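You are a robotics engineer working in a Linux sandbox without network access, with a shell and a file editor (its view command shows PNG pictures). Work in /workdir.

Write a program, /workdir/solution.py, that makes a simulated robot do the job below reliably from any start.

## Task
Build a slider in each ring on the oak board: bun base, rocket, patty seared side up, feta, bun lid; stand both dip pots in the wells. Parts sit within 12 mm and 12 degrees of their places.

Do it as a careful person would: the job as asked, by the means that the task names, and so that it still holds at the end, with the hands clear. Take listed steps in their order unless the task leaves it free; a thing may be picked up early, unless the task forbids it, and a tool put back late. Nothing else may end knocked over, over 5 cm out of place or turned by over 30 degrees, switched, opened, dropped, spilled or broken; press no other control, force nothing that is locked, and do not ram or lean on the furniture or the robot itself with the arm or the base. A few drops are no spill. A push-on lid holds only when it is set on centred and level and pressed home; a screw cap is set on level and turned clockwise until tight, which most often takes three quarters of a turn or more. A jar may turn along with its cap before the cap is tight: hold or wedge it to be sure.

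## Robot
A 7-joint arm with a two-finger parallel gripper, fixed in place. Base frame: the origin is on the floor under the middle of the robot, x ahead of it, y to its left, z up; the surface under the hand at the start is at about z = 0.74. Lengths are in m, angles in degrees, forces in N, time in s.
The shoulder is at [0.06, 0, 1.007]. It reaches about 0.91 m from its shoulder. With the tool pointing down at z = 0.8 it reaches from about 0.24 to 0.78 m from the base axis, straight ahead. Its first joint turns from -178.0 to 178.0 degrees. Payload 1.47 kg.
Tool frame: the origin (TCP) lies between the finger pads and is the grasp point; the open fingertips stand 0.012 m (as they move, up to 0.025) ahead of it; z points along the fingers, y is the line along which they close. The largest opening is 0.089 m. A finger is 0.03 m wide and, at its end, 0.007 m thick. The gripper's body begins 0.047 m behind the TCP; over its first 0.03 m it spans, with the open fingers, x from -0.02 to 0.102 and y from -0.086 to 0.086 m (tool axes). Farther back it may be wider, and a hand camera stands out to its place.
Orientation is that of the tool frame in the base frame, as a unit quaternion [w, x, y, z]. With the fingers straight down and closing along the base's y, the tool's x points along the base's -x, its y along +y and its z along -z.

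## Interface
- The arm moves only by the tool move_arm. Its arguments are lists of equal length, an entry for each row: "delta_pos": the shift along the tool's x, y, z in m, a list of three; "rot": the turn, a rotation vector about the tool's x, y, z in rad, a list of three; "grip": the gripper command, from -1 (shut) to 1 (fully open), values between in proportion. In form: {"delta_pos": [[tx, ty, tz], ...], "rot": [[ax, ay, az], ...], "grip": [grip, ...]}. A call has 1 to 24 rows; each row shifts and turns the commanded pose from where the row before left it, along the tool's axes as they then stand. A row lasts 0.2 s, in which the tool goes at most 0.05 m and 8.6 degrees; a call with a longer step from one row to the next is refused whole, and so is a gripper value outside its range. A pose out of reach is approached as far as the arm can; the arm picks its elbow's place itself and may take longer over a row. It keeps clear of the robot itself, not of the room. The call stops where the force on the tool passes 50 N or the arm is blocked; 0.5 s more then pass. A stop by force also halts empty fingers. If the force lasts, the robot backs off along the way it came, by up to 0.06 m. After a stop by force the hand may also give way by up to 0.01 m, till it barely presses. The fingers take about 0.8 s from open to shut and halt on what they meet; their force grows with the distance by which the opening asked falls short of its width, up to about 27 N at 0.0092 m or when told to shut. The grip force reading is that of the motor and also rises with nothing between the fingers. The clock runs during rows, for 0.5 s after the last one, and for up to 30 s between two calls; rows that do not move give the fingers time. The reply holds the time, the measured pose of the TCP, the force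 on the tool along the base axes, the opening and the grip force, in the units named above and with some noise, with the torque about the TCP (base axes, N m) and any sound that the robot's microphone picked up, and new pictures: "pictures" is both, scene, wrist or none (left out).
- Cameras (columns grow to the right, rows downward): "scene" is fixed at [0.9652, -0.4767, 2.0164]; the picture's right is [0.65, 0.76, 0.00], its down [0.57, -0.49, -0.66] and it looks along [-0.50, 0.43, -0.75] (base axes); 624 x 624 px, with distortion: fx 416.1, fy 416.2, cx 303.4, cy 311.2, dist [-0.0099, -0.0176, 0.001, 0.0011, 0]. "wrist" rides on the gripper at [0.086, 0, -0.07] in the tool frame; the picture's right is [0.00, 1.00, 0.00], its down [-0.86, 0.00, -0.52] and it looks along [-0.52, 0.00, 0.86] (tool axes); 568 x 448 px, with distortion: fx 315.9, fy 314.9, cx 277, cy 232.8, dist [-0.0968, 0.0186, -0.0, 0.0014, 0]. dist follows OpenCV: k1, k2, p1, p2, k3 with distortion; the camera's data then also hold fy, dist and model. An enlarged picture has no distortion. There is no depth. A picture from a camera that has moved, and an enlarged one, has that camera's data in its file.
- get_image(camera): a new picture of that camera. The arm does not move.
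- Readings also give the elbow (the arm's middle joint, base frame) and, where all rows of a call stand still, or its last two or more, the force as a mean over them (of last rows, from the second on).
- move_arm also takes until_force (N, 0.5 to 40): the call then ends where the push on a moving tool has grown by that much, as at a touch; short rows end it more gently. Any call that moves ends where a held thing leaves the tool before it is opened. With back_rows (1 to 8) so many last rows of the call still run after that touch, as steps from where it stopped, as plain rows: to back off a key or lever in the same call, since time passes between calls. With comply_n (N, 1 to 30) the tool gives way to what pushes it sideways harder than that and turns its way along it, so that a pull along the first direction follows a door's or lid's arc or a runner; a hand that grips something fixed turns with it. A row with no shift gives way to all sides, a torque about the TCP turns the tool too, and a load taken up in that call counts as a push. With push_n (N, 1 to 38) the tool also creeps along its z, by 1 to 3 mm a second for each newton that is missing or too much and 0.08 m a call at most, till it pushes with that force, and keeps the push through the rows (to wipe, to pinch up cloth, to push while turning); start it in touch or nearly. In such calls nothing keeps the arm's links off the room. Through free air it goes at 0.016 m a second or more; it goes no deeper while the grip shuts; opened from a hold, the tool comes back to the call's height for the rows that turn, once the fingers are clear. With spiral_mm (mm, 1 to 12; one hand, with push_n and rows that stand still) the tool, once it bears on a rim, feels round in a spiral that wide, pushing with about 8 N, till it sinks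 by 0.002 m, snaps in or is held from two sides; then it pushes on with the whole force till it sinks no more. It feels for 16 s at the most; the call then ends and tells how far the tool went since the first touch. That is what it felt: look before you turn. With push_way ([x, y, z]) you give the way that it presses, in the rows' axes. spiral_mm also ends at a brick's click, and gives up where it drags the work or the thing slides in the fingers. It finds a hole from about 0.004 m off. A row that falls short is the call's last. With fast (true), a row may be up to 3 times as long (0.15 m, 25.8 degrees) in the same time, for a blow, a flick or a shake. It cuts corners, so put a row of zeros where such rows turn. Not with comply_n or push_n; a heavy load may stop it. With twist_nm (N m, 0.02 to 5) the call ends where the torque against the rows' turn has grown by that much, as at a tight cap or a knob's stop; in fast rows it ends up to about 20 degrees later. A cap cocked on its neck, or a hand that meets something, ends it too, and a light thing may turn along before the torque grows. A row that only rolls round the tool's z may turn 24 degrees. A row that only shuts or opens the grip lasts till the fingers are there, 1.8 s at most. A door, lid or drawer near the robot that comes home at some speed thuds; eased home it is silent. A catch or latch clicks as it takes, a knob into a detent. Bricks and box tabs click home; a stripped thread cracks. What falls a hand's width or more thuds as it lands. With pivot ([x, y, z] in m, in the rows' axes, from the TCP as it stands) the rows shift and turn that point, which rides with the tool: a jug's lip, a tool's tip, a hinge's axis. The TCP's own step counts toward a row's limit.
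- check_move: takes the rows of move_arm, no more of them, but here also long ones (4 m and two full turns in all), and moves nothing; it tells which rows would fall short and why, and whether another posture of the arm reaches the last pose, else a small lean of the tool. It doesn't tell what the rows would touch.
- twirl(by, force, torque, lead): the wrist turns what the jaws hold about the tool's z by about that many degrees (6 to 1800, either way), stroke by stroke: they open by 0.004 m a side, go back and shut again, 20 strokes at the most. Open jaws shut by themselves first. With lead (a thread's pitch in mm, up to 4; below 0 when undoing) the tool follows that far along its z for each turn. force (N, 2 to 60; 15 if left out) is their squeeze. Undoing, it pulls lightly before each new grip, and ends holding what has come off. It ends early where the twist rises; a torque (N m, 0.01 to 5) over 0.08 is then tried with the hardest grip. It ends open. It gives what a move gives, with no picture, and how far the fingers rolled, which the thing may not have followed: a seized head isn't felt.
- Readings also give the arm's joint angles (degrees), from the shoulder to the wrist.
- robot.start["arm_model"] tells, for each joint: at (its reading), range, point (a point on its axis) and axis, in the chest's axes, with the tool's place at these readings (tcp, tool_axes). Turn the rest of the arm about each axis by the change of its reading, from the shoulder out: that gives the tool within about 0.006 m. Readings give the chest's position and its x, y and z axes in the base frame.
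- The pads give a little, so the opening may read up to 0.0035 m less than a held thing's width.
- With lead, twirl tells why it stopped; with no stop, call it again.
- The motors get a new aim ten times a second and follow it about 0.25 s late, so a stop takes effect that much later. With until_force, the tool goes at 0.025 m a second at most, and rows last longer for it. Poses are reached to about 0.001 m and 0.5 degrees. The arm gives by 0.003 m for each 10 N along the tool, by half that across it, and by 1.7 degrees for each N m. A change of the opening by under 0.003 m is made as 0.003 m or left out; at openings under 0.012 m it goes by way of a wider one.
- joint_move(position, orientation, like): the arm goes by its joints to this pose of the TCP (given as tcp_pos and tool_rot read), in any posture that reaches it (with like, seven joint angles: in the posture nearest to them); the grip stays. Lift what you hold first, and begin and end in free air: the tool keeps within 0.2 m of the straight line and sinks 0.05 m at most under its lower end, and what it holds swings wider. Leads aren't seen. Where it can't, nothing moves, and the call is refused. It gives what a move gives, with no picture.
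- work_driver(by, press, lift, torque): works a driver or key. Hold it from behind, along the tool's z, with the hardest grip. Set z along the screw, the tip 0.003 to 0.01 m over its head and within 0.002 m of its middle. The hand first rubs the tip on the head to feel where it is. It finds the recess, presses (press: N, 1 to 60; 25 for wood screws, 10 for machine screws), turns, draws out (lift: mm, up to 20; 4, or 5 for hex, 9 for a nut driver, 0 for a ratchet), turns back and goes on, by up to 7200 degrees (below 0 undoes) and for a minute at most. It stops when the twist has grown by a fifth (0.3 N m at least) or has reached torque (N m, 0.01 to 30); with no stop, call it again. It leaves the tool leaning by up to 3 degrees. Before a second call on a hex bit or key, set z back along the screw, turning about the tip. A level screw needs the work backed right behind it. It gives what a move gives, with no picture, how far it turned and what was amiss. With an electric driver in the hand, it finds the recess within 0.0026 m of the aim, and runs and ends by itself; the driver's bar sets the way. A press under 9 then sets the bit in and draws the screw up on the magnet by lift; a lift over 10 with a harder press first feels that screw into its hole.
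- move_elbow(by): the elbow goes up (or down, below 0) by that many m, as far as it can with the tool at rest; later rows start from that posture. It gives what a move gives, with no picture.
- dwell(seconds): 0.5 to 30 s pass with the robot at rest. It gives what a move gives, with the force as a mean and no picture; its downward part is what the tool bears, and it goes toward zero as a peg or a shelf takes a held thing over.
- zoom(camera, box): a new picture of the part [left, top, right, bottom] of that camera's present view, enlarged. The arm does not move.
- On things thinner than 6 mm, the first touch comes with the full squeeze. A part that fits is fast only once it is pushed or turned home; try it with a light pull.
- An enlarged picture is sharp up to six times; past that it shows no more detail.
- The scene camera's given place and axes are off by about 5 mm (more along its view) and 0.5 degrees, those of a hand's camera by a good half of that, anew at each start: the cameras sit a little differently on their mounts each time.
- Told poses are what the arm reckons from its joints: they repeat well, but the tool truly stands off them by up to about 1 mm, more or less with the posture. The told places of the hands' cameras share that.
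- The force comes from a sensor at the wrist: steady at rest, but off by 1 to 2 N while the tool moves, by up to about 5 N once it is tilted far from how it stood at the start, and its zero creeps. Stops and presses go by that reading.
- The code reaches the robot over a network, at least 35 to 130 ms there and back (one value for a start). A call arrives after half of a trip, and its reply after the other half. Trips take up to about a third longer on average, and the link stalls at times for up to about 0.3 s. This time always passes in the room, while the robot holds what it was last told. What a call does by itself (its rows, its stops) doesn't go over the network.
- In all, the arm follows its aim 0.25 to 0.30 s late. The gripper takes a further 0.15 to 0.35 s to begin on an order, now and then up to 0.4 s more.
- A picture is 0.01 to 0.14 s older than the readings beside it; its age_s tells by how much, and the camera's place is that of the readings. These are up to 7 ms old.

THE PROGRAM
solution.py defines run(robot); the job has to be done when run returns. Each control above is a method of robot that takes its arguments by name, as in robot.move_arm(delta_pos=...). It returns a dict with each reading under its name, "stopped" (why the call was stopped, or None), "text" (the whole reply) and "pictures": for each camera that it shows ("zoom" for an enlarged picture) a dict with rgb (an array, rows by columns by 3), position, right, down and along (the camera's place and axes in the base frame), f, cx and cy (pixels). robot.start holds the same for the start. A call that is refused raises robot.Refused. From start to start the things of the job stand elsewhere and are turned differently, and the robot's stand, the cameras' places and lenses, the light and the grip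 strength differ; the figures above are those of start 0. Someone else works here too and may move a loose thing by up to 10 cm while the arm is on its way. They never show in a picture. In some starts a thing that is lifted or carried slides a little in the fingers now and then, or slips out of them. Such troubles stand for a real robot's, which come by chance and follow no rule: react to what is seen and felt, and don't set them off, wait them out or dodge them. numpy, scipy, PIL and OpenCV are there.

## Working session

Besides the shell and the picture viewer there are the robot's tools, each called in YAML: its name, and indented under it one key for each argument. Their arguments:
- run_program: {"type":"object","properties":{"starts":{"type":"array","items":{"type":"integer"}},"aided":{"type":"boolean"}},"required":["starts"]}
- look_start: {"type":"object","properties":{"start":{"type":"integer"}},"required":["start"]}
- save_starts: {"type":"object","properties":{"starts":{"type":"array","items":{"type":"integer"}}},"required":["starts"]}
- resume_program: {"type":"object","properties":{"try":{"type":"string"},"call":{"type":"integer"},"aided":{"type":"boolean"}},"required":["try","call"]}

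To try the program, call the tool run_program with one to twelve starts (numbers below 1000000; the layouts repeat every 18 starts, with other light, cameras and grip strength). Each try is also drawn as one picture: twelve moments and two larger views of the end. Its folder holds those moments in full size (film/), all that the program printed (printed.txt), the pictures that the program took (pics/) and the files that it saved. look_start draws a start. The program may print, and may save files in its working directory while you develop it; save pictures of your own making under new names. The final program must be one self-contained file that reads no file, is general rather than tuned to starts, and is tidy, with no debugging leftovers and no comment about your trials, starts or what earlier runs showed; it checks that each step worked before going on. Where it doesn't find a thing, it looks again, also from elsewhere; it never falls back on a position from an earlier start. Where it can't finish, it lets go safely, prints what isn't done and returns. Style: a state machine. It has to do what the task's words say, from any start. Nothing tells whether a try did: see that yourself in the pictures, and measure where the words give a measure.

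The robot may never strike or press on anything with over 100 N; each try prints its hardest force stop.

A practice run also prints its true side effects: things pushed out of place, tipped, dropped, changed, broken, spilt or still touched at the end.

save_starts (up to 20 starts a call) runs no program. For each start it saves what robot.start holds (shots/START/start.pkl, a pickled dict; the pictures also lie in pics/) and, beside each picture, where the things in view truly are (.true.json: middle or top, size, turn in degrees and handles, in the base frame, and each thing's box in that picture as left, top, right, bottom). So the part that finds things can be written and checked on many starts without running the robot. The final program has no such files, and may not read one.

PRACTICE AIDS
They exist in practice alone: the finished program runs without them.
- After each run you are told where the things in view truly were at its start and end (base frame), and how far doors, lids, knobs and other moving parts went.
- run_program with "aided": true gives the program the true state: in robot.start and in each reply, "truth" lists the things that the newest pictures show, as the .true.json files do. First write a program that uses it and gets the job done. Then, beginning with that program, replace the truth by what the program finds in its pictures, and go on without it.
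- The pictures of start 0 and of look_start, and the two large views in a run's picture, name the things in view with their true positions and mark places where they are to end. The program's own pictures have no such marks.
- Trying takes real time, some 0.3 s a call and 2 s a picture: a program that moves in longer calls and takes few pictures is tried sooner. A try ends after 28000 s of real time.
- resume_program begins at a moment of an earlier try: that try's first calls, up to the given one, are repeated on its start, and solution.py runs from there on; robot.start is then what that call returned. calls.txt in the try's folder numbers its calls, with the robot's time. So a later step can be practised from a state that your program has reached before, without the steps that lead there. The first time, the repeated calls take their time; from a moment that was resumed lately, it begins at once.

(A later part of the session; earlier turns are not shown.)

```bash
cd /workdir && wc -l src/* && ls runs/008_start36 && cat runs/008_start36/log.txt | cut -c1-220 | head -150
```

```text
   95 src/10_head.py
   88 src/20_geom.py
  130 src/30_view.py
   26 src/35_colour.py
  119 src/40_board.py
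   74 src/50_parts.py
  135 src/55_table.py
  158 src/60_plan.py
  101 src/70_arm.py
  334 src/80_job.py
 1260 total
calls.pkl
calls.txt
film
film.png
log.txt
pics
printed.txt
shots.pkl
solution.py
22 41s SURVEY>CHOOSE {'feta': 3, 'dip pot': 2, 'bun lid': 3, 'patty': 3, 'bun base': 3, 'rocket': 3} mount [-2.2  0.2 -1.3] [-1.6  3.   0.7] top 756.5 seats [0, 0, 0, 0, 0] board err [-1.   0.4] 0.2
22 41s CHOOSE>APPROACH bun base at [421.9 348.2 746.5] -> ring 3
24 49s APPROACH>GRIP err [-0.4 -1.4  1.5] tilt 0/0 cost 0.0 lean 0 op 78 J [ 24.  17.  21. 119.  -9.  45.   6.]
31 59s GRIP>CARRY ask 45.0 w 46.4 gf 3.1 calls 7 hold [-0.1  0.  27.2]
32 65s CARRY>AIM gf 3.2 J [ -9.  22.   1. 115.  -1.  42. -19.]
33 65s AIM>SET_DOWN before [-0.2  0.3  1.3] tilt 0/0 after [1.6 0.3 1.3] tilt 0/0
37 72s SET_DOWN>CHECK at [ 0.9 -0.1 -0.3] F [-0.2, -0.1, 0.2] touch
38 72s CHECK>CHOOSE true [2.1 0.4 1.5] tilt 0/0 seen [2.3 1.2]
38 72s CHOOSE>APPROACH bun base at [334.1 336.9 746.5] -> ring 2
40 77s APPROACH>GRIP err [-0.4 -0.1  1.5] tilt 0/0 cost 0.1 lean 0 op 78 J [ 22.   5.  29. 135.  -3.  41.   2.]
47 87s GRIP>CARRY ask 45.0 w 46.4 gf 3.6 calls 7 hold [ 0.3  0.  26. ]
49 94s CARRY>AIM gf 3.1 J [ -3.  22.   6. 116.  -3.  42. -17.]
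50 94s AIM>SET_DOWN before [0.2 0.2 2.1] tilt 0/1 after [1.6 0.2 2. ] tilt 0/1
54 101s SET_DOWN>CHECK at [ 0.1  0.2 -0.5] F [-0.1, -0.5, 2.0] 
55 101s CHECK>CHOOSE true [1.3 0.4 1.5] tilt 0/0 seen [1.  0.6]
55 101s CHOOSE>APPROACH bun base at [502.5 459.3 738.5] -> ring 1
57 105s APPROACH>GRIP err [-0.4 -1.   1.5] tilt 0/0 cost 0.0 lean 0 op 78 J [ 32.  42.  19.  81. -15.  60.  -2.]
64 115s GRIP>CARRY ask 45.0 w 46.8 gf 2.9 calls 7 hold [-0.3 -0.  26.4]
65 121s CARRY>AIM gf 2.9 J [  4.  24.  10. 113.  -6.  43. -16.]
66 121s AIM>SET_DOWN before [-1.1  0.4  1.2] tilt 0/0 after [-0.2  0.4  1.1] tilt 0/0
70 128s SET_DOWN>CHECK at [ 0.2 -0.1  0.5] F [-0.1, -0.2, 0.5] touch
71 128s CHECK>CHOOSE true [-0.  -0.1  1.5] tilt 0/0 seen [0.3 1.2]
71 128s CHOOSE>APPROACH rocket at [ 467.8 -214.2  746.5] -> ring 1
73 132s APPROACH>GRIP err [ 1.  -2.   1.5] tilt 0/0 cost 0.0 lean 0 op 74 J [-17.   9. -10. 129.   2.  42.  -1.]
80 142s GRIP>CARRY ask 45.5 w 47.5 gf 4.3 calls 7 hold [-0.1  0.  25.3]
81 147s CARRY>AIM gf 4.1 J [  7.  22.   6. 114.  -3.  44.  22.]
82 147s AIM>SET_DOWN before [0.7 0.5 0.9] tilt 0/0 after [1.3 0.5 0.9] tilt 0/0
86 154s SET_DOWN>CHECK at [ 0.9  0.5 -0.3] F [-0.4, -0.4, 1.1] 
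87 154s CHECK>CHOOSE true [1.9 1.1 1.5] tilt 0/0 seen [1.3 2.5]
87 154s CHOOSE>APPROACH rocket at [ 385.8 -181.1  746.5] -> ring 2
89 159s APPROACH>GRIP err [0.6 0.8 1.5] tilt 0/0 cost 1.1 lean 0 op 74 J [-15.  -6. -14. 147.  -3.  39.  62.]
96 168s GRIP>CARRY ask 45.5 w 47.2 gf 3.4 calls 7 hold [-0.1  0.  25.2]
97 173s CARRY>AIM gf 3.9 J [  0.  21.   2. 116.  -1.  44.  21.]
98 173s AIM>SET_DOWN before [0.7 0.5 1.6] tilt 0/0 after [-0.5  0.5  1.7] tilt 0/0
102 181s SET_DOWN>CHECK at [-0.4  0.7 -0.3] F [-0.3, -0.3, 0.7] touch
103 181s CHECK>CHOOSE true [-0.2  0.8  1.5] tilt 0/0 seen [-1.3  0.6]
103 181s CHOOSE>APPROACH rocket at [ 779.5 -233.4  738.5] -> ring 3
105 184s APPROACH>GRIP err [-0.4  0.6  1.5] tilt 0/0 cost 3.3 lean 20 op 74 J [-17.  52.  -1.  67.   1.  40.  -1.]
112 194s GRIP>CARRY ask 45.5 w 47.5 gf 4.2 calls 7 hold [-9.3 -0.  27.3]
113 199s CARRY>AIM gf 4.7 J [ 30.  21. -34. 123. -12.  32.  76.]
114 199s AIM>SET_DOWN before [-1.   1.   0.2] tilt 0/0 after [-3.6  1.   0.2] tilt 0/0
118 206s SET_DOWN>CHECK at [ 0.  -0.5  0.6] F [-0.2, 0.0, 1.2] touch
119 206s CHECK>CHOOSE true [-3.   0.1  1.5] tilt 0/0 seen [-2.2 -0.8]
119 206s CHOOSE>APPROACH patty at [ 692.5 -187.3  738.5] -> ring 1
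123 213s APPROACH>GRIP err [0.5 0.9 1.5] tilt 0/0 cost 0.0 lean 0 op 76 J [-14.  45.  -4.  74.   3.  61.  -2.]
130 224s GRIP>CARRY ask 44.0 w 45.4 gf 2.9 calls 7 hold [-0.2  0.  26.6]
131 228s CARRY>AIM gf 2.2 J [ 11.  21.   2. 113.  -1.  46.  21.]
132 228s AIM>SET_DOWN before [-0.2  0.1  0.6] tilt 0/0 after [-1.   0.1  0.7] tilt 0/0
136 236s SET_DOWN>CHECK at [ 0.3 -0.4  0.1] F [-0.1, -0.4, 1.0] touch
137 236s CHECK>CHOOSE true [ 0.  -0.1  1.5] tilt 0/0 seen [-0.8 -0.7]
137 236s CHOOSE>APPROACH patty at [ 501.4 -307.9  746.5] -> ring 2
139 240s APPROACH>GRIP err [ 0.6 -0.8  1.5] tilt 0/0 cost 0.0 lean 0 op 76 J [-20.  22. -16. 110.   8.  48.  -6.]
146 250s GRIP>CARRY ask 44.0 w 45.4 gf 2.9 calls 7 hold [-0.8 -0.  26.2]
147 255s CARRY>AIM gf 2.7 J [  5.  19.  -3. 115.   2.  46.  19.]
148 255s AIM>SET_DOWN before [0.8 0.1 1.1] tilt 0/0 after [0.2 0.1 1.2] tilt 0/0
152 262s SET_DOWN>CHECK at [ 0.7 -0.8 -0.3] F [0.2, -0.3, 1.7] 
153 262s CHECK>CHOOSE true [1.  0.2 1.5] tilt 0/0 seen [0.5 0.8]
153 262s CHOOSE>APPROACH patty at [ 326.1 -300.4  738.5] -> ring 3
155 266s APPROACH>GRIP err [1.9 0.3 1.5] tilt 0/0 cost 0.6 lean 0 op 76 J [-21.  -0. -28. 142.   0.  38. -20.]
162 277s GRIP>CARRY ask 44.0 w 45.4 gf 2.2 calls 7 hold [-0.9  0.  27.1]
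163 282s CARRY>AIM gf 2.7 J [  1.  20. -10. 114.   5.  46.  17.]
164 282s AIM>SET_DOWN before [2.  0.2 1.8] tilt 0/0 after [1.4 0.2 1.8] tilt 0/0
168 289s SET_DOWN>CHECK at [-0.1 -0.2 -0.4] F [-0.1, -0.2, 0.8] 
169 289s CHECK>CHOOSE true [1.  0.3 1.5] tilt 0/0 seen [-0.3 -0.3]
169 289s CHOOSE>APPROACH feta at [ 422.2 -338.6  746.5] -> ring 1
171 293s APPROACH>GRIP err [2.  0.2 1. ] tilt 0/0 cost 0.0 lean 0 op 68 J [-21.  16. -23. 121.   9.  45.  -6.]
182 307s GRIP>CARRY ask 42.6 w 43.6 gf 3.0 calls 11 hold [-0.1 -0.  25.5]
184 314s CARRY>AIM gf 3.3 J [ 12.  19.   1. 112.  -0.  49.  20.]
185 314s AIM>SET_DOWN before [1.  0.7 1.3] tilt 0/0 after [0.7 0.7 1.3] tilt 0/0
189 321s SET_DOWN>CHECK at [ 0.4  0.6 -0.6] F [-0.1, -0.1, 1.1] 
190 321s CHECK>CHOOSE true [1.9 1.1 1. ] tilt 0/0 seen [1.3 1.5]
190 321s CHOOSE>APPROACH feta at [ 615.1 -406.5  746.5] -> ring 2
192 326s APPROACH>CHOOSE 
192 326s CHOOSE>SURVEY 
206 343s SURVEY>CHOOSE {'dip pot': 2, 'feta': 2, 'bun lid': 3} mount [-2.2  0.2 -1.3] [-1.6  3.   0.7] top 756.5 seats [4, 3, 3, 0, 0] board err [-1.   0.4] 0.2
206 343s CHOOSE>APPROACH feta at [ 330.  -404.5  738.5] -> ring 2
208 350s APPROACH>GRIP err [ 1.2 -0.4  1. ] tilt 0/0 cost 0.2 lean 0 op 68 J [-22.  16. -35. 123.  14.  44. -50.]
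215 361s GRIP>CARRY ask 41.5 w 43.2 gf 4.4 calls 7 hold [ 0.2 -0.  25. ]
217 368s CARRY>AIM gf 3.6 J [ 18.  18. -17. 115.   7.  48.  15.]
218 368s AIM>SET_DOWN before [0.8 0.2 1.4] tilt 0/0 after [2.1 0.2 1.3] tilt 0/0
222 375s SET_DOWN>CHECK at [-0.8  1.  -1.1] F [0.4, -0.1, 0.9] 
223 375s CHECK>CHOOSE true [0.7 1.1 1. ] tilt 0/0 seen [-0.2  1.7]
223 375s CHOOSE>APPROACH feta at [ 615.1 -406.5  746.5] -> ring 3
225 380s APPROACH>GRIP err [0.8 0.8 1. ] tilt 0/0 cost 0.3 lean 0 op 68 J [-22.  56. -28.  58.  24.  71.  40.]
240 400s GRIP>CARRY ask 42.5 w 43.9 gf 2.2 calls 15 hold [ 0.4  0.  26.1]
241 404s CARRY>AIM gf 2.1 J [ 11.  19. -20. 114.   8.  48.  14.]
242 404s AIM>SET_DOWN before [1.  0.3 1. ] tilt 0/0 after [1.2 0.3 1. ] tilt 0/0
246 411s SET_DOWN>CHECK at [ 0.4  0.2 -0.3] F [0.3, -0.1, 0.9] 
247 411s CHECK>CHOOSE true [1.4 1.7 1. ] tilt 0/0 seen [-0.3  1.6]
247 411s CHOOSE>APPROACH bun lid at [366.8 247.1 746.5] -> ring 3
249 415s APPROACH>GRIP err [2.1 0.1 1.5] tilt 0/0 cost 0.4 lean 0 op 78 J [ 35.  -2.   4. 142.  -0.  40.   0.]
256 426s GRIP>CARRY ask 45.0 w 46.1 gf 3.2 calls 7 hold [-0.3 -0.  25. ]
257 431s CARRY>AIM gf 2.5 J [ 10.  18. -19. 113.   8.  50. -25.]
258 431s AIM>SET_DOWN before [1.5 0.4 1.4] tilt 0/0 after [-0.   0.4  1.3] tilt 0/0
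262 438s SET_DOWN>CHECK at [ 0.2 -0.2 -0.4] F [-0.1, -0.3, 0.7] touch
263 438s CHECK>CHOOSE true [-0.  -0.2  0.5] tilt 0/0 seen [-0.6  0.2]
263 438s CHOOSE>APPROACH bun lid at [522.4 375.1 746.5] -> ring 2
265 443s APPROACH>GRIP err [-0.8 -0.2  1.5] tilt 0/0 cost 0.4 lean 0 op 78 J [ 35.  31.   5.  95.  -4.  54. -48.]
272 453s GRIP>CARRY ask 45.0 w 46.1 gf 2.8 calls 7 hold [-0.4 -0.  26.8]
273 458s CARRY>AIM gf 3.0 J [ 17.  17. -16. 114.   6.  50. -24.]
274 458s AIM>SET_DOWN before [-1.   0.5  1. ] tilt 0/0 after [0.3 0.5 1. ] tilt 0/0
278 466s SET_DOWN>CHECK at [ 0.1 -0.2 -0.2] F [0.2, -0.5, 0.8] touch
279 466s CHECK>CHOOSE true [-0.  -0.1  0.5] tilt 0/0 seen [-0.4  0.1]
279 466s CHOOSE>APPROACH bun lid at [335.1 427.8 738.5] -> ring 1
281 471s APPROACH>GRIP err [ 0.6 -0.7  1.5] tilt 0/0 cost 0.0 lean 0 op 78 J [ 47.  17.  11. 118.  -4.  45.   3.]
288 481s GRIP>CARRY ask 45.0 w 46.4 gf 3.2 calls 7 hold [-0.2  0.  26.3]
289 487s CARRY>AIM gf 3.4 J [ 19.  18.  -7. 112.   3.  50. -22.]
290 487s AIM>SET_DOWN before [1.4 0.4 1.6] tilt 0/0 after [0.8 0.4 1.6] tilt 0/0
294 494s SET_DOWN>CHECK at [ 0.5  0.6 -0.4] F [0.0, -0.4, 0.6] touch
295 494s CHECK>CHOOSE true [1.3 0.2 0.5] tilt 0/0 seen [-0.   0.8]
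295 494s CHOOSE>APPROACH dip pot at [637.9 284.3 746.5] -> well 2
297 497s APPROACH>CHOOSE 
297 497s CHOOSE>SURVEY 
312 514s SURVEY>CHOOSE {'dip pot': 2} mount [-2.2  0.2 -1.3] [-1.6  3.   0.7] top 756.5 seats [5, 5, 5, 0, 0] board err [-1.   0.4] 0.2
312 514s CHOOSE>APPROACH dip pot at [719.7 341.6 738.5] -> well 2
314 521s APPROACH>CHOOSE 
314 521s CHOOSE>SURVEY 
328 538s SURVEY>CHOOSE {'dip pot': 2} mount [-2.2  0.2 -1.3] [-1.6  3.   0.7] top 756.5 seats [5, 5, 5, 0, 0] board err [-1.   0.4] 0.2
328 538s CHOOSE>APPROACH dip pot at [638.  284.1 746.5] -> well 2
330 544s APPROACH>CHOOSE 
330 544s CHOOSE>SURVEY 
345 562s SURVEY>CHOOSE {'dip pot': 2} mount [-2.2  0.2 -1.3] [-1.6  3.   0.7] top 756.5 seats [5, 5, 5, 0, 0] board err [-1.   0.4] 0.2
345 562s CHOOSE>APPROACH dip pot at [719.8 341.3 738.5] -> well 2
347 569s APPROACH>CHOOSE 
347 569s CHOOSE>SURVEY 
361 586s SURVEY>CHOOSE {'dip pot': 2} mount [-2.2  0.2 -1.3] [-1.6  3.   0.7] top 756.5 seats [5, 5, 5, 0, 0] board err [-1.   0.4] 0.2
361 586s CHOOSE>APPROACH dip pot at [637.9 284.1 746.5] -> well 2
363 591s APPROACH>CHOOSE 
363 591s CHOOSE>SURVEY 
377 609s SURVEY>CHOOSE {'dip pot': 2} mount [-2.2  0.2 -1.3] [-1.6  3.   0.7] top 756.5 seats [5, 5, 5, 0, 0] board err [-1.   0.4] 0.2
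377 609s CHOOSE>APPROACH dip pot at [719.8 341.4 738.5] -> well 2
379 615s APPROACH>CHOOSE 
379 615s CHOOSE>SURVEY 
394 634s SURVEY>CHOOSE {'dip pot': 2} mount [-2.2  0.2 -1.3] [-1.6  3.   0.7] top 756.5 seats [5, 5, 5, 0, 0] board err [-1.   0.4] 0.2
394 634s CHOOSE>APPROACH dip pot at [638.  284.2 746.5] -> well 2
396 639s APPROACH>CHOOSE 
396 639s CHOOSE>SURVEY 
411 657s SURVEY>CHOOSE {'dip pot': 2} mount [-2.2  0.2 -1.3] [-1.6  3.   0.7] top 756.5 seats [5, 5, 5, 0, 0] board err [-1.   0.4] 0.2
411 657s CHOOSE>APPROACH dip pot at [719.9 341.4 738.5] -> well 2
413 663s APPROACH>CHOOSE 
413 663s CHOOSE>SURVEY 
427 679s SURVEY>CHOOSE {'dip pot': 2} mount [-2.2  0.2 -1.3] [-1.6  3.   0.7] top 756.5 seats [5, 5, 5, 0, 0] board err [-1.   0.4] 0.2
427 679s CHOOSE>APPROACH dip pot at [638.1 284.5 746.5] -> well 2
429 685s APPROACH>CHOOSE 
429 685s CHOOSE>SURVEY 
443 700s SURVEY>CHOOSE {'dip pot': 2} mount [-2.2  0.2 -1.3] [-1.6  3.   0.7] top 756.5 seats [5, 5, 5, 0, 0] board err [-1.   0.4] 0.2
443 700s CHOOSE>APPROACH dip pot at [719.7 341.4 738.5] -> well 2
445 707s APPROACH>CHOOSE 
445 707s CHOOSE>SURVEY 
459 724s SURVEY>CHOOSE {'dip pot': 2} mount [-2.2  0.2 -1.3] [-1.6  3.   0.7] top 756.5 seats [5, 5, 5, 0, 0] board err [-1.   0.4] 0.2
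```

```bash
cd /workdir && cat src/80_job.py
```

```text
# ---------------------------------------------------------------------------------------- the job

class State(Enum):
    SURVEY = auto()     # map the table from above and take stock of the seats
    CHOOSE = auto()     # pick the next part and its seat
    APPROACH = auto()   # hover over the part and look again
    GRIP = auto()
    CARRY = auto()
    AIM = auto()        # measure the part in the hand and check its seat
    SET_DOWN = auto()
    CHECK = auto()      # see that the part sits in its place
    RECOVER = auto()    # after a slip or a knock: let go and get clear
    REVIEW = auto()     # look over the finished board
    END = auto()


class Job:
    def __init__(self, robot):
        self.arm = Arm(robot)
        self.seats = ([Seat(f"ring {n}", ring, LAYERS) for n, ring in enumerate(RINGS, 1)]
                      + [Seat(f"well {n}", well, (POT,), WELL_DEPTH) for n, well in enumerate(WELLS, 1)])
        self.mount, self.wood = np.zeros(6), None
        self.board = self.table = None
        self.part = self.seat = self.goal = self.grip = self.hold = self.release = None
        self.stale = False      # the map is known to be out of date
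        self.tries = Counter()

    def run(self):
        state = State.SURVEY
        while state is not State.END:
            state = self.step(state)
        self.finish()

    def step(self, state):
        self.tries[state] += 1
        if not self.hold and (self.tries[State.SURVEY] > 25 or self.tries[State.APPROACH] > 90):
            return State.END
        return getattr(self, "do_" + state.name.lower())()

    def finish(self):
        self.rise()
        self.arm.open_to(FULL_OPENING)
        self.arm.jump(self.overview(0))
        undone = [f"{seat.name} lacks " + ", ".join(kind.name for kind in seat.missing())
                  for seat in self.seats if seat.missing()]
        print("Not done: " + "; ".join(undone) + "." if undone else "All three sliders and both pots are in place.")

    # -- looking and moving

    def level(self):
        return self.board.top - BOARD_THICK if self.board else TABLE_Z

    def look(self):
        view = self.arm.picture(self.mount)
        if self.wood is not None:
            label_colours(view, self.wood)
        return view

    def look_from(self, pose):
        self.rise()
        self.arm.jump(pose)
        return self.look()

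    def overview(self, swing, reach=0.5, height=0.5):
        return look_pose(at_height(SHOULDER[:2] + turn2(swing) @ [reach, 0], self.level()), height, 0, DOWN_LEAN)

    def board_view(self, distance, yaw=0, lean=DOWN_LEAN):
        return self.look_from(look_pose(at_height(self.board.middle, self.board.top), distance, yaw, lean))

    def rise(self):
        return self.arm.rise_to(self.level() + 0.18)

    def others(self):
        return [part for part in self.table.loose + self.table.placed() if part is not self.part]

    def travel(self, pose):
        """Take the empty hand to a pose over the table, by way of the usual posture if the elbow has strayed."""
        if abs(self.arm.joints[2]) > 35:
            self.rise()
            self.arm.jump(self.overview(azimuth(self.arm.pose[0]), 0.5, 0.33))
        parts = self.table.loose + self.table.placed()
        return self.arm.glide(plan_route(self.table, self.arm.pose, pose, parts, FULL_OPENING))

    # -- finding the board and taking stock

    def set_up(self, views):
        """Calibrate the camera on the board's rings and feel how high the board is."""
        views += [self.board_view(*how) for how in ((0.30, -85), (0.25, 0, 0), (0.30, 85))]
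        fit = calibrate(views, self.board, self.mount, 0.005, 0.005)
        if not fit:
            return False
        self.board = fit[1]
        for view in views:
            view.remount(fit[0])
        self.table = Table(views, self.board, self.seats)
        spot = max(self.board.place(RINGS[[1, 0, 2]]), key=lambda xy: min(
            [apart(xy, part.foot) for part in self.table.loose] + [0.08]))
        touch = at_height(spot, self.board.top + tip_ahead(LOOK_OPENING)), tool_rotation(azimuth(spot))
        self.travel(raised(touch, HOVER))
        views.append(self.look())
        if self.arm.feel(raised(touch, 0.008), 0.005, 4.0) and not self.arm.feel(raised(touch, -0.008), 0.0007, 2.5):
            felt = self.arm.pose[0][2] - tip_ahead(self.arm.opening)
            fit = calibrate(views, replace(self.board, top=felt), self.mount, 0.005, 0.00002) or fit
        self.mount, self.board = fit
        for view in views:
            view.remount(self.mount)
        return True

    def refind_board(self, views, found):
        """Follow the board if it has been moved, with all that stands on it."""
        fit = calibrate(views, replace(found, top=self.board.top), self.mount, 0.00002, 0.00002)
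        old, new = self.board, fit[1] if fit else found
        new.yaw = old.yaw + wrap(new.yaw - old.yaw, 180)
        if max(map(apart, old.place(RINGS), new.place(RINGS))) > (0.003 if fit else 0.012):
            self.board = new
            for part in self.table.placed():
                part.foot[:2] = new.place((part.foot[:2] - old.middle) @ turn2(old.yaw))
        for view in views:
            view.remount(self.mount)

    def sits(self, view, seat, layer):
        """The part of this layer as the view shows it on its seat, or None if it is not in its place."""
        goal = seat.pose(self.board, layer)
        part, fit = fit_part([view], goal, goal.kind.colours, 0.016)
        leeway = goal.kind.leeway if self.tries[seat, layer] < 3 else max(goal.kind.leeway, 0.010)
        return part if fit > GOOD_FIT and apart(part.foot, goal.foot) < leeway else None

    def take_stock(self, view):
        """Count each seat's layers by the colour on top. A top that is out of place counts as loose."""
        for seat in self.seats:
            count = len(seat.parts)
            for layers in range(min(count + 1, len(seat.wanted)), -1, -1):
                kind = seat.wanted[layers - 1]
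                top = seat.pose(self.board, max(layers - 1, 0)).point(kind.outline[-1][0] * UP * (layers > 0))
                pixels = view.project(top + at_height(circle(16)[:, None] * [[0.005], [0.012]], 0.0))
                if sample(view.mask(kind.colours if layers else (OAK, WOOD)), pixels).mean() > 0.7:
                    count = layers
                    break
            seat.parts[max(count - 1, 0):] = filter(None, [self.sits(view, seat, count - 1)] if count else [])

    # -- the states

    def do_survey(self):
        self.rise()
        self.arm.open_to(LOOK_OPENING)
        again = self.tries["in vain"]
        side = 1 if azimuth(self.arm.pose[0]) > 0 else -1
        shift, reach, height = ((0, 0.50, 0.50), (14, 0.58, 0.42), (-14, 0.42, 0.46))[again % 3]
        views = [self.look_from(self.overview(side * swing + shift, reach, height)) for swing in (56, 28, 0, -28, -56)]
        if self.table is None:
            self.wood = wood_shade(views)
            for view in views:
                label_colours(view, self.wood)
        found = find_board(views, self.level() + BOARD_THICK)
        if found and self.table:
            self.refind_board(views, found)
            views.append(self.board_view(0.36))
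            self.take_stock(views[-1])
        elif found:
            self.board = found
            found = self.set_up(views)
        if not found:
            self.tries["in vain"] += 1
            return State.SURVEY if again < 3 else State.END
        self.table, self.stale = Table(views, self.board, self.seats), False
        return State.CHOOSE

    def do_choose(self):
        if self.stale:
            return State.SURVEY
        open_seats = [seat for seat in self.seats if seat.missing()]
        if not open_seats:
            return State.REVIEW
        for kind in LAYERS + (POT,):
            seats = [seat for seat in open_seats if seat.missing()[0] is kind and self.tries[seat, len(seat.parts)] < 7]
            if seats and self.assign(kind, seats):
                return State.APPROACH
            if seats and self.tries["no", kind] < 3:
                self.tries.update(["in vain", ("no", kind)])
                return State.SURVEY
        return State.END

    def assign(self, kind, seats):
        """Choose a part that can be gripped and a seat for it; what lies in the seat's way is moved first."""
        goals = {seat: seat.pose(self.board, len(seat.parts)) for seat in seats}
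        parts = [part for part in self.table.loose if part.kind is kind]
        for part in sorted(parts, key=lambda part: (self.tries[self.place_key(part)], apart(part.foot, self.board.middle))):
            nearest, *_, farthest = sorted(seats * 2, key=lambda seat: apart(goals[seat].foot, part.foot))
            self.seat = nearest if self.board.covers(part.foot) else farthest
            self.part, self.goal = part, goals[self.seat]
            for other in self.table.loose:
                if other is not part and apart(other.foot, self.goal.foot) < other.kind.radius + kind.radius + 0.012:
                    self.part, self.seat = other, None
            if self.plan():
                return True
        return False

    @staticmethod
    def place_key(part):
        return tuple(np.round(part.foot[:2] / 0.04))

    def plan(self, near=None):
        """Plan the grip. A pot that may stand askew is first set down on level ground."""
        if self.part.kind is POT and self.table.rest(POT, self.part.foot[:2], 0.008).tilt() > 2:
            self.seat = None
        if self.seat is None:
            self.goal = self.table.free_spot(self.part)
        self.grip = plan_grip(self.table, self.part, self.goal, near)
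        return self.grip is not None

    def do_approach(self):
        _, pose, self.arm.ask = self.grip
        if not self.travel(raised(pose, HOVER)):
            return State.RECOVER
        before, view = self.part, self.look()
        self.stale = not self.table.refresh(view)
        self.part = min(self.table.loose, key=lambda part: apart(part.foot, before.foot), default=before)
        if self.part is before or self.part.kind is not before.kind:
            self.stale = True
        if self.stale:
            self.tries[self.place_key(before)] += 1
            return State.CHOOSE
        if not self.plan(near=pose[1]):
            return State.CHOOSE
        return State.GRIP

    def do_grip(self):
        _, pose, self.arm.ask = self.grip
        self.tries[self.place_key(self.part)] += 1
        over = raised(pose, self.part.kind.height - self.part.kind.tip_gap + 0.012)
        if not self.arm.glide(sweep(self.arm.pose, raised(pose, HOVER - 0.01))[1:] + [over], 0.03):
            return State.RECOVER
        if not self.arm.feel(pose, 0.004, 3.5):
            if self.arm.pose[0][2] > pose[0][2] + 0.004:
                return State.RECOVER
            self.arm.glide([raised(self.arm.pose, 0.002)])
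        else:
            self.arm.rows([pose])
        if not self.arm.close_on(self.part.kind):
            return State.RECOVER
        position, rotation = self.arm.pose
        axes = self.part.axes @ turn("z", heading(self.part.axes.T @ rotation[:, 0]))
        self.hold = Part(self.part.kind, (self.part.foot - position) @ rotation * [1, 0, 1], rotation.T @ axes)
        self.table.loose.remove(self.part)
        return State.CARRY if self.arm.glide([raised(self.arm.pose, 0.02)], 0.015) else State.RECOVER

    def do_carry(self):
        release = plan_release(self.table, self.hold, self.goal, self.others(), self.arm.pose[1])
        if release is None or not self.arm.holds():
            return State.RECOVER
        self.release = release[1]
        over = raised(self.release, 0.025)
        route = plan_route(self.table, self.arm.pose, over, self.others(), self.arm.opening, self.hold)
        if not (self.arm.glide(route, 0.035) and self.arm.holds()):
            return State.RECOVER
        return State.AIM if self.seat else State.SET_DOWN

    def held(self):
        position, rotation = self.arm.pose
        return Part(self.hold.kind, position + rotation @ self.hold.foot, rotation @ self.hold.axes)

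    def do_aim(self):
        view, held = self.look(), self.held()
        seen, fit = fit_part([view], held, held.kind.colours + ((GREY,) if WHITE in held.kind.colours else ()), 0.016)
        if fit > 0.3:
            self.hold.foot += self.hold.axes[:, 0] * ((seen.foot - held.foot) @ held.axes[:, 0])
        if not self.seat_in_place(view.behind([self.held().body(0.004)])) and not self.tries["doubted", self.seat]:
            self.tries["doubted", self.seat] += 1
            self.seat, self.stale = None, True
            self.goal = self.table.free_spot(self.part)
            return State.CARRY
        position, rotation = self.release
        self.release = self.goal.foot - rotation @ self.hold.foot, rotation
        return State.SET_DOWN

    def seat_in_place(self, view):
        """Whether the ring, the well or the top of the stack shows where it is expected."""
        if self.seat.parts:
            below = self.seat.parts[-1]
            spokes, offsets, _ = outline(view, below, below.kind.colours + (GREY,), 0.012)
            return (np.abs(offsets) < 0.008).sum() >= 6
        trace = well_rim if self.seat.depth else ring_line
        spokes, offsets = trace(view, self.goal.foot[:2], self.board.top, 0.005)
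        shift, misfit = fit_shift(spokes, offsets, 0.0005)
        return (np.abs(misfit) < 0.001).sum() >= 10 and np.linalg.norm(shift) < 0.004

    def do_set_down(self):
        kind, depth = self.hold.kind, self.seat.depth if self.seat else 0.0
        if self.arm.feel(raised(self.release, depth + 0.008), 0.004, 3.0):
            self.arm.feel(raised(self.release, -0.0015), 0.001, 2.0)
        self.arm.open_to(release_opening(kind))
        self.hold = None
        self.arm.ask = 2 * kind.radius + 0.014
        return State.CHECK if self.arm.glide([raised(self.arm.pose, HOVER)], 0.03) else State.RECOVER

    def do_check(self):
        view = self.look()
        if self.seat is None:
            self.table.loose.append(self.goal)
            self.stale |= not self.table.refresh(view)
            return State.CHOOSE
        layer = len(self.seat.parts)
        self.tries[self.seat, layer] += 1
        part = self.sits(view, self.seat, layer)
        if part:
            self.seat.parts.append(part)
            self.tries["doubted", self.seat] = 0
        self.stale |= part is None
        return State.CHOOSE

    def do_recover(self):
        if self.hold and self.arm.holds():
            self.seat = None
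            self.goal = self.table.free_spot(self.held())
            self.stale = True
            self.tries["knocks"] += 1
            if self.tries["knocks"] < 6:
                return State.CARRY
            self.arm.feel(raised(self.arm.pose, -0.15), 0.002, 2.5)
        self.hold = None
        self.arm.open_to(max(self.arm.ask, release_opening(self.part.kind)))
        return State.SURVEY

    def do_review(self):
        self.rise()
        self.arm.open_to(LOOK_OPENING)
        self.take_stock(self.board_view(0.36))
        return State.SURVEY if any(seat.missing() for seat in self.seats) else State.END


def run(robot):
    Job(robot).run()
```

```bash
cd /workdir && cat src/10_head.py src/20_geom.py src/30_view.py src/35_colour.py
```

```text
"""Build three sliders in the rings of the oak board and stand both dip pots in its wells.

The hand camera does all the looking. It is calibrated on the board's rings, the table is mapped,
and a state machine then moves one part at a time: look, grip lightly, carry low, measure the part
in the hand, set it down, look again. Lengths are in m, angles in degrees, forces in N.
"""
import copy
from collections import Counter
from dataclasses import dataclass, field, replace
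from enum import Enum, auto
from functools import lru_cache

import cv2
import numpy as np
from scipy.optimize import least_squares, linprog
from scipy.spatial.transform import Rotation, Slerp

UP = np.array([0.0, 0.0, 1.0])

# The robot.
SHOULDER = np.array([0.06, 0.0, 1.007])
WRIST_BACK, WRIST_SIDE = 0.247, 0.076       # wrist centre: behind the TCP, beside the tool's axis
UPPER_ARM, FOREARM = 0.2977, 0.3512
UPPER_ARM_KINK, FOREARM_KINK = np.radians([10.16, 12.75])
FULL_OPENING = 0.089
PAD_HALF = 0.015
HAND_BOXES = (((-0.02, -0.086, -0.077), (0.102, 0.086, -0.047)), ((-0.05, -0.075, -0.17), (0.115, 0.075, -0.077)))
MAX_RANGE = 0.885                           # from the first joint's axis
CAMERA_AT = np.array([0.086, 0.0, -0.07])   # tool frame
CAMERA_ALONG = np.array([-0.518, 0.0, 0.855])
DOWN_LEAN = 31                              # the lean at which the camera looks straight down

# The furniture. Rings and wells are given along and across the board, from its middle.
TABLE_Z = 0.74
MAT_THICK = 0.008
BOARD_THICK = 0.018
BOARD_SIZE = (0.30, 0.17)
RINGS, RING_RADIUS = np.array([[-0.095, 0.035], [0.0, 0.035], [0.095, 0.035]]), 0.0318
WELLS, WELL_RADIUS = np.array([[-0.0475, -0.047], [0.0475, -0.047]]), 0.0213
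WELL_DEPTH = 0.010
FOREIGN_HEIGHT, CLOTH_HEIGHT = 0.12, 0.015  # taken for things that are no part of the job

# The way of working.
GOOD_FIT = 0.45                             # of a part's outline, from 0 to 1
HOVER = 0.07                                # the hand looks at a part from this far above its grip
LOOK_OPENING = 0.014                        # nearly shut fingers hide the least
MAP_BOX = (0.0, 1.10, -0.80, 0.80)          # x from, x to, y from, y to

WOOD, OAK, BLUE, YELLOW, CRUMB, CRUST, GREEN, SEARED, WHITE, GREY, CLOTH, PAINT, OTHER = range(13)
GROUND = (WOOD, OAK, BLUE, YELLOW)

# Paleness, redness and brightness against the table's wood, then the spread of paleness and of
# redness, and the spread of brightness downward (shadows) and upward.
PALETTE = {
    WOOD: (0.00, 0.00, 0.00, 0.075, 0.03, 0.45, 0.2),
    OAK: (0.00, 0.08, -0.25, 0.09, 0.03, 0.5, 0.2),
    BLUE: (0.92, -0.22, -0.27, 0.12, 0.06, 0.6, 0.2),
    YELLOW: (-0.52, -0.28, 0.20, 0.10, 0.04, 0.6, 0.2),
    CRUMB: (0.14, -0.13, 0.33, 0.06, 0.03, 0.5, 0.2),
    CRUST: (-0.30, -0.04, 0.00, 0.06, 0.035, 0.5, 0.2),
    GREEN: (-0.30, -0.56, -0.45, 0.15, 0.08, 0.8, 0.25),
    SEARED: (-0.11, 0.28, -1.00, 0.13, 0.08, 0.7, 0.2),
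    WHITE: (0.33, -0.09, 0.40, 0.05, 0.035, 0.4, 0.3),
    GREY: (0.36, -0.09, -0.60, 0.08, 0.04, 0.9, 0.3),
    CLOTH: (-0.24, 0.17, -0.25, 0.07, 0.04, 0.25, 0.2),
    PAINT: (0.25, -0.60, -0.50, 0.10, 0.10, 0.6, 0.4),
}


@dataclass(frozen=True)
class Kind:
    name: str
    radius: float
    height: float
    foot_radius: float
    colours: tuple          # its own colour, then what glare or shade make of it
    outline: tuple          # heights and radii of the circles that bound what shows in that colour
    rough: float            # how far its edge strays from these circles
    first_ask: float        # the opening that is asked for first
    stiffness: float        # grip force for each m by which the opening is asked closer
    squeeze: tuple = (2.0, 5.3)     # least and most grip force: food keeps a dent from 7 N on
    tip_gap: float = 0.002          # from its underside up to the fingertips
    leeway: float = 0.006           # farther from its place than this, it is set again


BASE = Kind("bun base", 0.027, 0.016, 0.024, (CRUMB, WHITE), ((0.011, 0.0268), (0.014, 0.0268)), 0.003, 0.045, 500)
ROCKET = Kind("rocket", 0.025, 0.010, 0.025, (GREEN, PAINT), ((0.001, 0.0225), (0.006, 0.0225)), 0.004, 0.0455, 1100,
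              tip_gap=0.0015, leeway=0.007)
PATTY = Kind("patty", 0.026, 0.018, 0.024, (SEARED,), ((0.013, 0.023), (0.016, 0.023)), 0.003, 0.044, 600)
FETA = Kind("feta", 0.022, 0.011, 0.021, (WHITE,), ((0.006, 0.0217), (0.010, 0.0217)), 0.0015, 0.0415, 2000,
            tip_gap=0.0015)
LID = Kind("bun lid", 0.027, 0.022, 0.024, (CRUST,), ((0.007, 0.026), (0.013, 0.026), (0.019, 0.021)), 0.003, 0.045, 500)
POT = Kind("dip pot", 0.025, 0.036, 0.0185, (WHITE, CRUMB), ((0.030, 0.0217),), 0.002, 0.046, 2500,
           squeeze=(6.0, 14.0), tip_gap=0.018, leeway=0.004)
LAYERS = (BASE, ROCKET, PATTY, FETA, LID)


# ---------------------------------------------------------------------------------------- geometry

def unit(v):
    return v / np.linalg.norm(v, axis=-1, keepdims=True)


def wrap(angle, period=360.0):
    return (angle + period / 2) % period - period / 2


def turn(axis, angle):
    return Rotation.from_euler(axis, angle, degrees=True).as_matrix()


def turn2(angle):
    return turn("z", angle)[:2, :2]


def heading(v):
    return float(np.degrees(np.arctan2(v[1], v[0])))


def azimuth(p):
    return heading(np.asarray(p)[:2] - SHOULDER[:2])


def apart(p, q):
    """Horizontal distance."""
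    return float(np.hypot(p[0] - q[0], p[1] - q[1]))


def circle(count):
    angles = np.arange(count) * 2 * np.pi / count
    return np.stack([np.cos(angles), np.sin(angles)], -1)


def at_height(xy, z):
    xy = np.asarray(xy, float)[..., :2]
    return np.concatenate([xy, np.broadcast_to(z, xy.shape[:-1])[..., None]], -1)


def tilt_of(normal):
    return float(np.degrees(np.arccos(np.clip(normal[2], -1, 1))))


def frame_on(normal):
    """The least rotation that takes the vertical to this normal."""
    axis = np.cross(UP, normal)
    if np.linalg.norm(axis) < 1e-9:
        return np.eye(3)
    return Rotation.from_rotvec(unit(axis) * np.radians(tilt_of(normal))).as_matrix()


def angle_between(first, second):
    """The angle of the turn from one set of axes to another."""
    return float(np.degrees(np.arccos(np.clip((np.trace(first.T @ second) - 1) / 2, -1, 1))))


def tool_rotation(yaw, lean=0.0):
    """Fingers down, the camera's side towards yaw, the fingers swung towards that side by lean."""
    return turn("z", yaw) @ turn("y", -lean) @ np.diag([1.0, -1.0, -1.0])


def tip_ahead(opening):
    """How far the fingertips stand ahead of the TCP; they move on an arc."""
    return float(np.sqrt(0.055 ** 2 - (opening / 2 - 0.009) ** 2) - 0.0297)


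def finger_boxes(opening):
    """Boxes (low corner, high corner) in the tool frame that enclose both fingers."""
    tip, boxes = tip_ahead(opening), []
    for start, end, half, thick in ((0.0, 0.018, 0.015, 0.007), (0.018, 0.040, 0.016, 0.015),
                                    (0.040, 0.075, 0.018, 0.030)):
        for inner, outer in ((opening / 2, opening / 2 + thick), (-opening / 2 - thick, -opening / 2)):
            boxes.append((np.array([-half, inner, tip - end]), np.array([half, outer, tip - start])))
    return boxes


def box_points(low, high, spacing):
    """Points on the faces of a box."""
    ticks = [np.linspace(a, b, max(2, int(np.ceil((b - a) / spacing)) + 1)) for a, b in zip(low, high)]
    points = np.stack(np.meshgrid(*ticks), -1).reshape(-1, 3)
    return points[(np.isclose(points, low) | np.isclose(points, high)).any(1)]


SPOKES = circle(48)


# ---------------------------------------------------------------------------------------- pictures

class Grid:
    """A square raster on a level plane; rows run along x, columns along y."""

    def __init__(self, box, cell):
        self.cell = cell
        self.origin = np.array([box[0], box[2]])
        self.shape = (int(round((box[1] - box[0]) / cell)), int(round((box[3] - box[2]) / cell)))

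    def points(self):
        return self.place(np.stack(np.indices(self.shape), -1))

    def place(self, index):
        return self.origin + np.asarray(index) * self.cell

    def read(self, raster, xy):
        index = np.rint((xy[..., :2] - self.origin) / self.cell).astype(int)
        return raster[index[..., 0].clip(0, self.shape[0] - 1), index[..., 1].clip(0, self.shape[1] - 1)]


def sample(image, pixels, outside=0):
    """Bilinear values of an image at a two-dimensional array of pixel places."""
    return cv2.remap(image, pixels.astype(np.float32), None, cv2.INTER_LINEAR,
                     borderMode=cv2.BORDER_CONSTANT, borderValue=outside)


def disc(radius):
    size = 2 * int(round(radius)) + 1
    return cv2.getStructuringElement(cv2.MORPH_ELLIPSE, (size, size))


def opened(mask, radius):
    """The mask without its specks and thin lines."""
    return cv2.morphologyEx(mask.astype(np.uint8), cv2.MORPH_OPEN, disc(radius))


def peaks(score, floor, radius):
    """Indices of the local maxima above floor, the best first, at least radius apart."""
    window = np.ones((int(radius) | 1,) * 2, np.uint8)
    found = np.argwhere((score >= cv2.dilate(score, window)) & (score > floor))
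    kept = []
    for index in sorted(found, key=lambda i: -score[tuple(i)]):
        if all(np.linalg.norm(index - other) >= radius for other in kept):
            kept.append(index)
    return kept


class View:
    """A picture of the hand camera with the camera's pose; mount corrects the pose that was told."""

    def __init__(self, picture, tool, opening, mount):
        self.rgb = np.asarray(picture["rgb"])
        self.tool, self.opening = tool, opening
        self.told_place = np.asarray(picture["position"], float)
        self.told_axes = Rotation.from_matrix(
            np.stack([picture["right"], picture["down"], picture["along"]], 1)).as_matrix()
        self.matrix = np.array([[picture["f"], 0, picture["cx"]],
                                [0, picture.get("fy", picture["f"]), picture["cy"]], [0, 0, 1]], float)
        self.dist = np.asarray(picture.get("dist", np.zeros(5)), float)
        self.grey = np.log(self.rgb.astype(np.float32).mean(2) + 6)
        self.labels = None
        self.remount(mount)

    def aim(self, mount):
        self.place = self.told_place + self.told_axes @ mount[:3]
        self.axes = self.told_axes @ Rotation.from_rotvec(mount[3:]).as_matrix()

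    def remount(self, mount):
        """Take up a mount correction and mark the pixels that the fingers do not hide."""
        self.aim(mount)
        self.clear = np.pad(np.ones(np.subtract(self.grey.shape, 6), np.float32), 3)
        position, rotation = self.tool
        fingers = [position + box_points(low, high, 0.01) @ rotation.T for low, high in finger_boxes(self.opening)]
        self.clear = self.behind(fingers, 4 if mount.any() else 16).clear

    def shadow(self, points, margin):
        """The pixels that a convex body covers."""
        covered = np.zeros(self.grey.shape, np.uint8)
        pixels = self.project(points)
        pixels = pixels[np.abs(pixels).max(1) < 2000]
        if len(pixels) > 2:
            cv2.fillConvexPoly(covered, cv2.convexHull(np.rint(pixels).astype(np.int32)), 1)
        return cv2.dilate(covered, disc(margin)) > 0

    def behind(self, bodies, margin=2):
        """This view with all that these bodies hide marked as unseen."""
        view = copy.copy(self)
        for points in bodies:
            view.clear = view.clear * ~self.shadow(points, margin)
        return view

    def apart_from(self, parts):
        """This view with the colours that these parts account for wiped out."""
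        view = copy.copy(self)
        for part in parts:
            own = self.shadow(part.body(0.005), 1) & np.isin(self.labels, part.kind.colours)
            view.labels = np.where(own, OTHER, view.labels).astype(np.uint8)
        return view

    def mask(self, colours):
        return np.isin(np.arange(OTHER + 1), colours).astype(np.float32)[self.labels]

    def project(self, points):
        local = (points - self.place) @ self.axes
        depth = np.maximum(local[..., 2], 1e-3)
        x, y = local[..., 0] / depth, local[..., 1] / depth
        k1, k2, p1, p2, k3 = self.dist
        r2 = x * x + y * y
        gain = 1 + r2 * (k1 + r2 * (k2 + r2 * k3))
        bent = np.stack([x * gain + 2 * p1 * x * y + p2 * (r2 + 2 * x * x),
                         y * gain + p1 * (r2 + 2 * y * y) + 2 * p2 * x * y], -1)
        pixels = bent * np.diag(self.matrix)[:2] + self.matrix[:2, 2]
        return np.where((r2 < 4)[..., None], pixels, -1e4)

    def sights(self, pixels):
        """Directions through pixels in the camera's own axes."""
        flat = cv2.undistortPointsIter(np.asarray(pixels, float).reshape(-1, 1, 2), self.matrix, self.dist,
                                       None, None, (cv2.TERM_CRITERIA_COUNT, 15, 0))
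        return at_height(flat.reshape(-1, 2), 1.0)

    def on_plane(self, sights, z):
        rays = sights @ self.axes.T
        return (self.place + rays * ((z - self.place[2]) / rays[:, 2])[:, None])[:, :2]

    def sees(self, points):
        """The share of these points that lie in the open part of the picture."""
        return float(sample(self.clear, self.project(points).reshape(1, -1, 2)).mean())


def shades(rgb):
    """Paleness, redness and brightness on a log scale, where light and exposure only shift them."""
    level = np.log(cv2.GaussianBlur(rgb.astype(np.float32), (0, 0), 0.8) + 6)
    red, blue = level[..., 0] - level[..., 1], level[..., 2] - level[..., 1]
    return np.stack([0.93 * blue - 0.37 * red, 0.93 * red + 0.37 * blue, level[..., 1]], -1)


def wood_shade(views):
    """The table's shade, which fills most of an overview and stands for the light's colour."""
    seen = np.concatenate([shades(view.rgb)[view.clear > 0.5] for view in views])
    return np.median(seen[(np.abs(seen[:, 0] + 0.55) < 0.35) & (seen[:, 1] > -0.1) & (seen[:, 2] > 4)], 0)


def label_colours(view, wood):
    """Give each pixel of the view the likeliest colour of the palette."""
    shade = shades(view.rgb) - wood
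    table = np.array(list(PALETTE.values()), np.float32)[:, :, None, None]
    cost = ((shade[..., 0] - table[:, 0]) / table[:, 3]) ** 2 + ((shade[..., 1] - table[:, 1]) / table[:, 4]) ** 2
    light = shade[..., 2] - table[:, 2]
    ground = [light[colour][(cost[colour] < 3) & (view.clear > 0.5)] for colour in GROUND]
    light -= np.percentile(np.concatenate(ground + [[0.0]]), 55)
    cost += (light / np.where(light < 0, table[:, 5], table[:, 6])) ** 2
    labels = (cost + 2 * np.log(table[:, 3] * table[:, 4])).argmin(0)
    view.labels = np.where(cost.min(0) < 25, labels, OTHER).astype(np.uint8)
```

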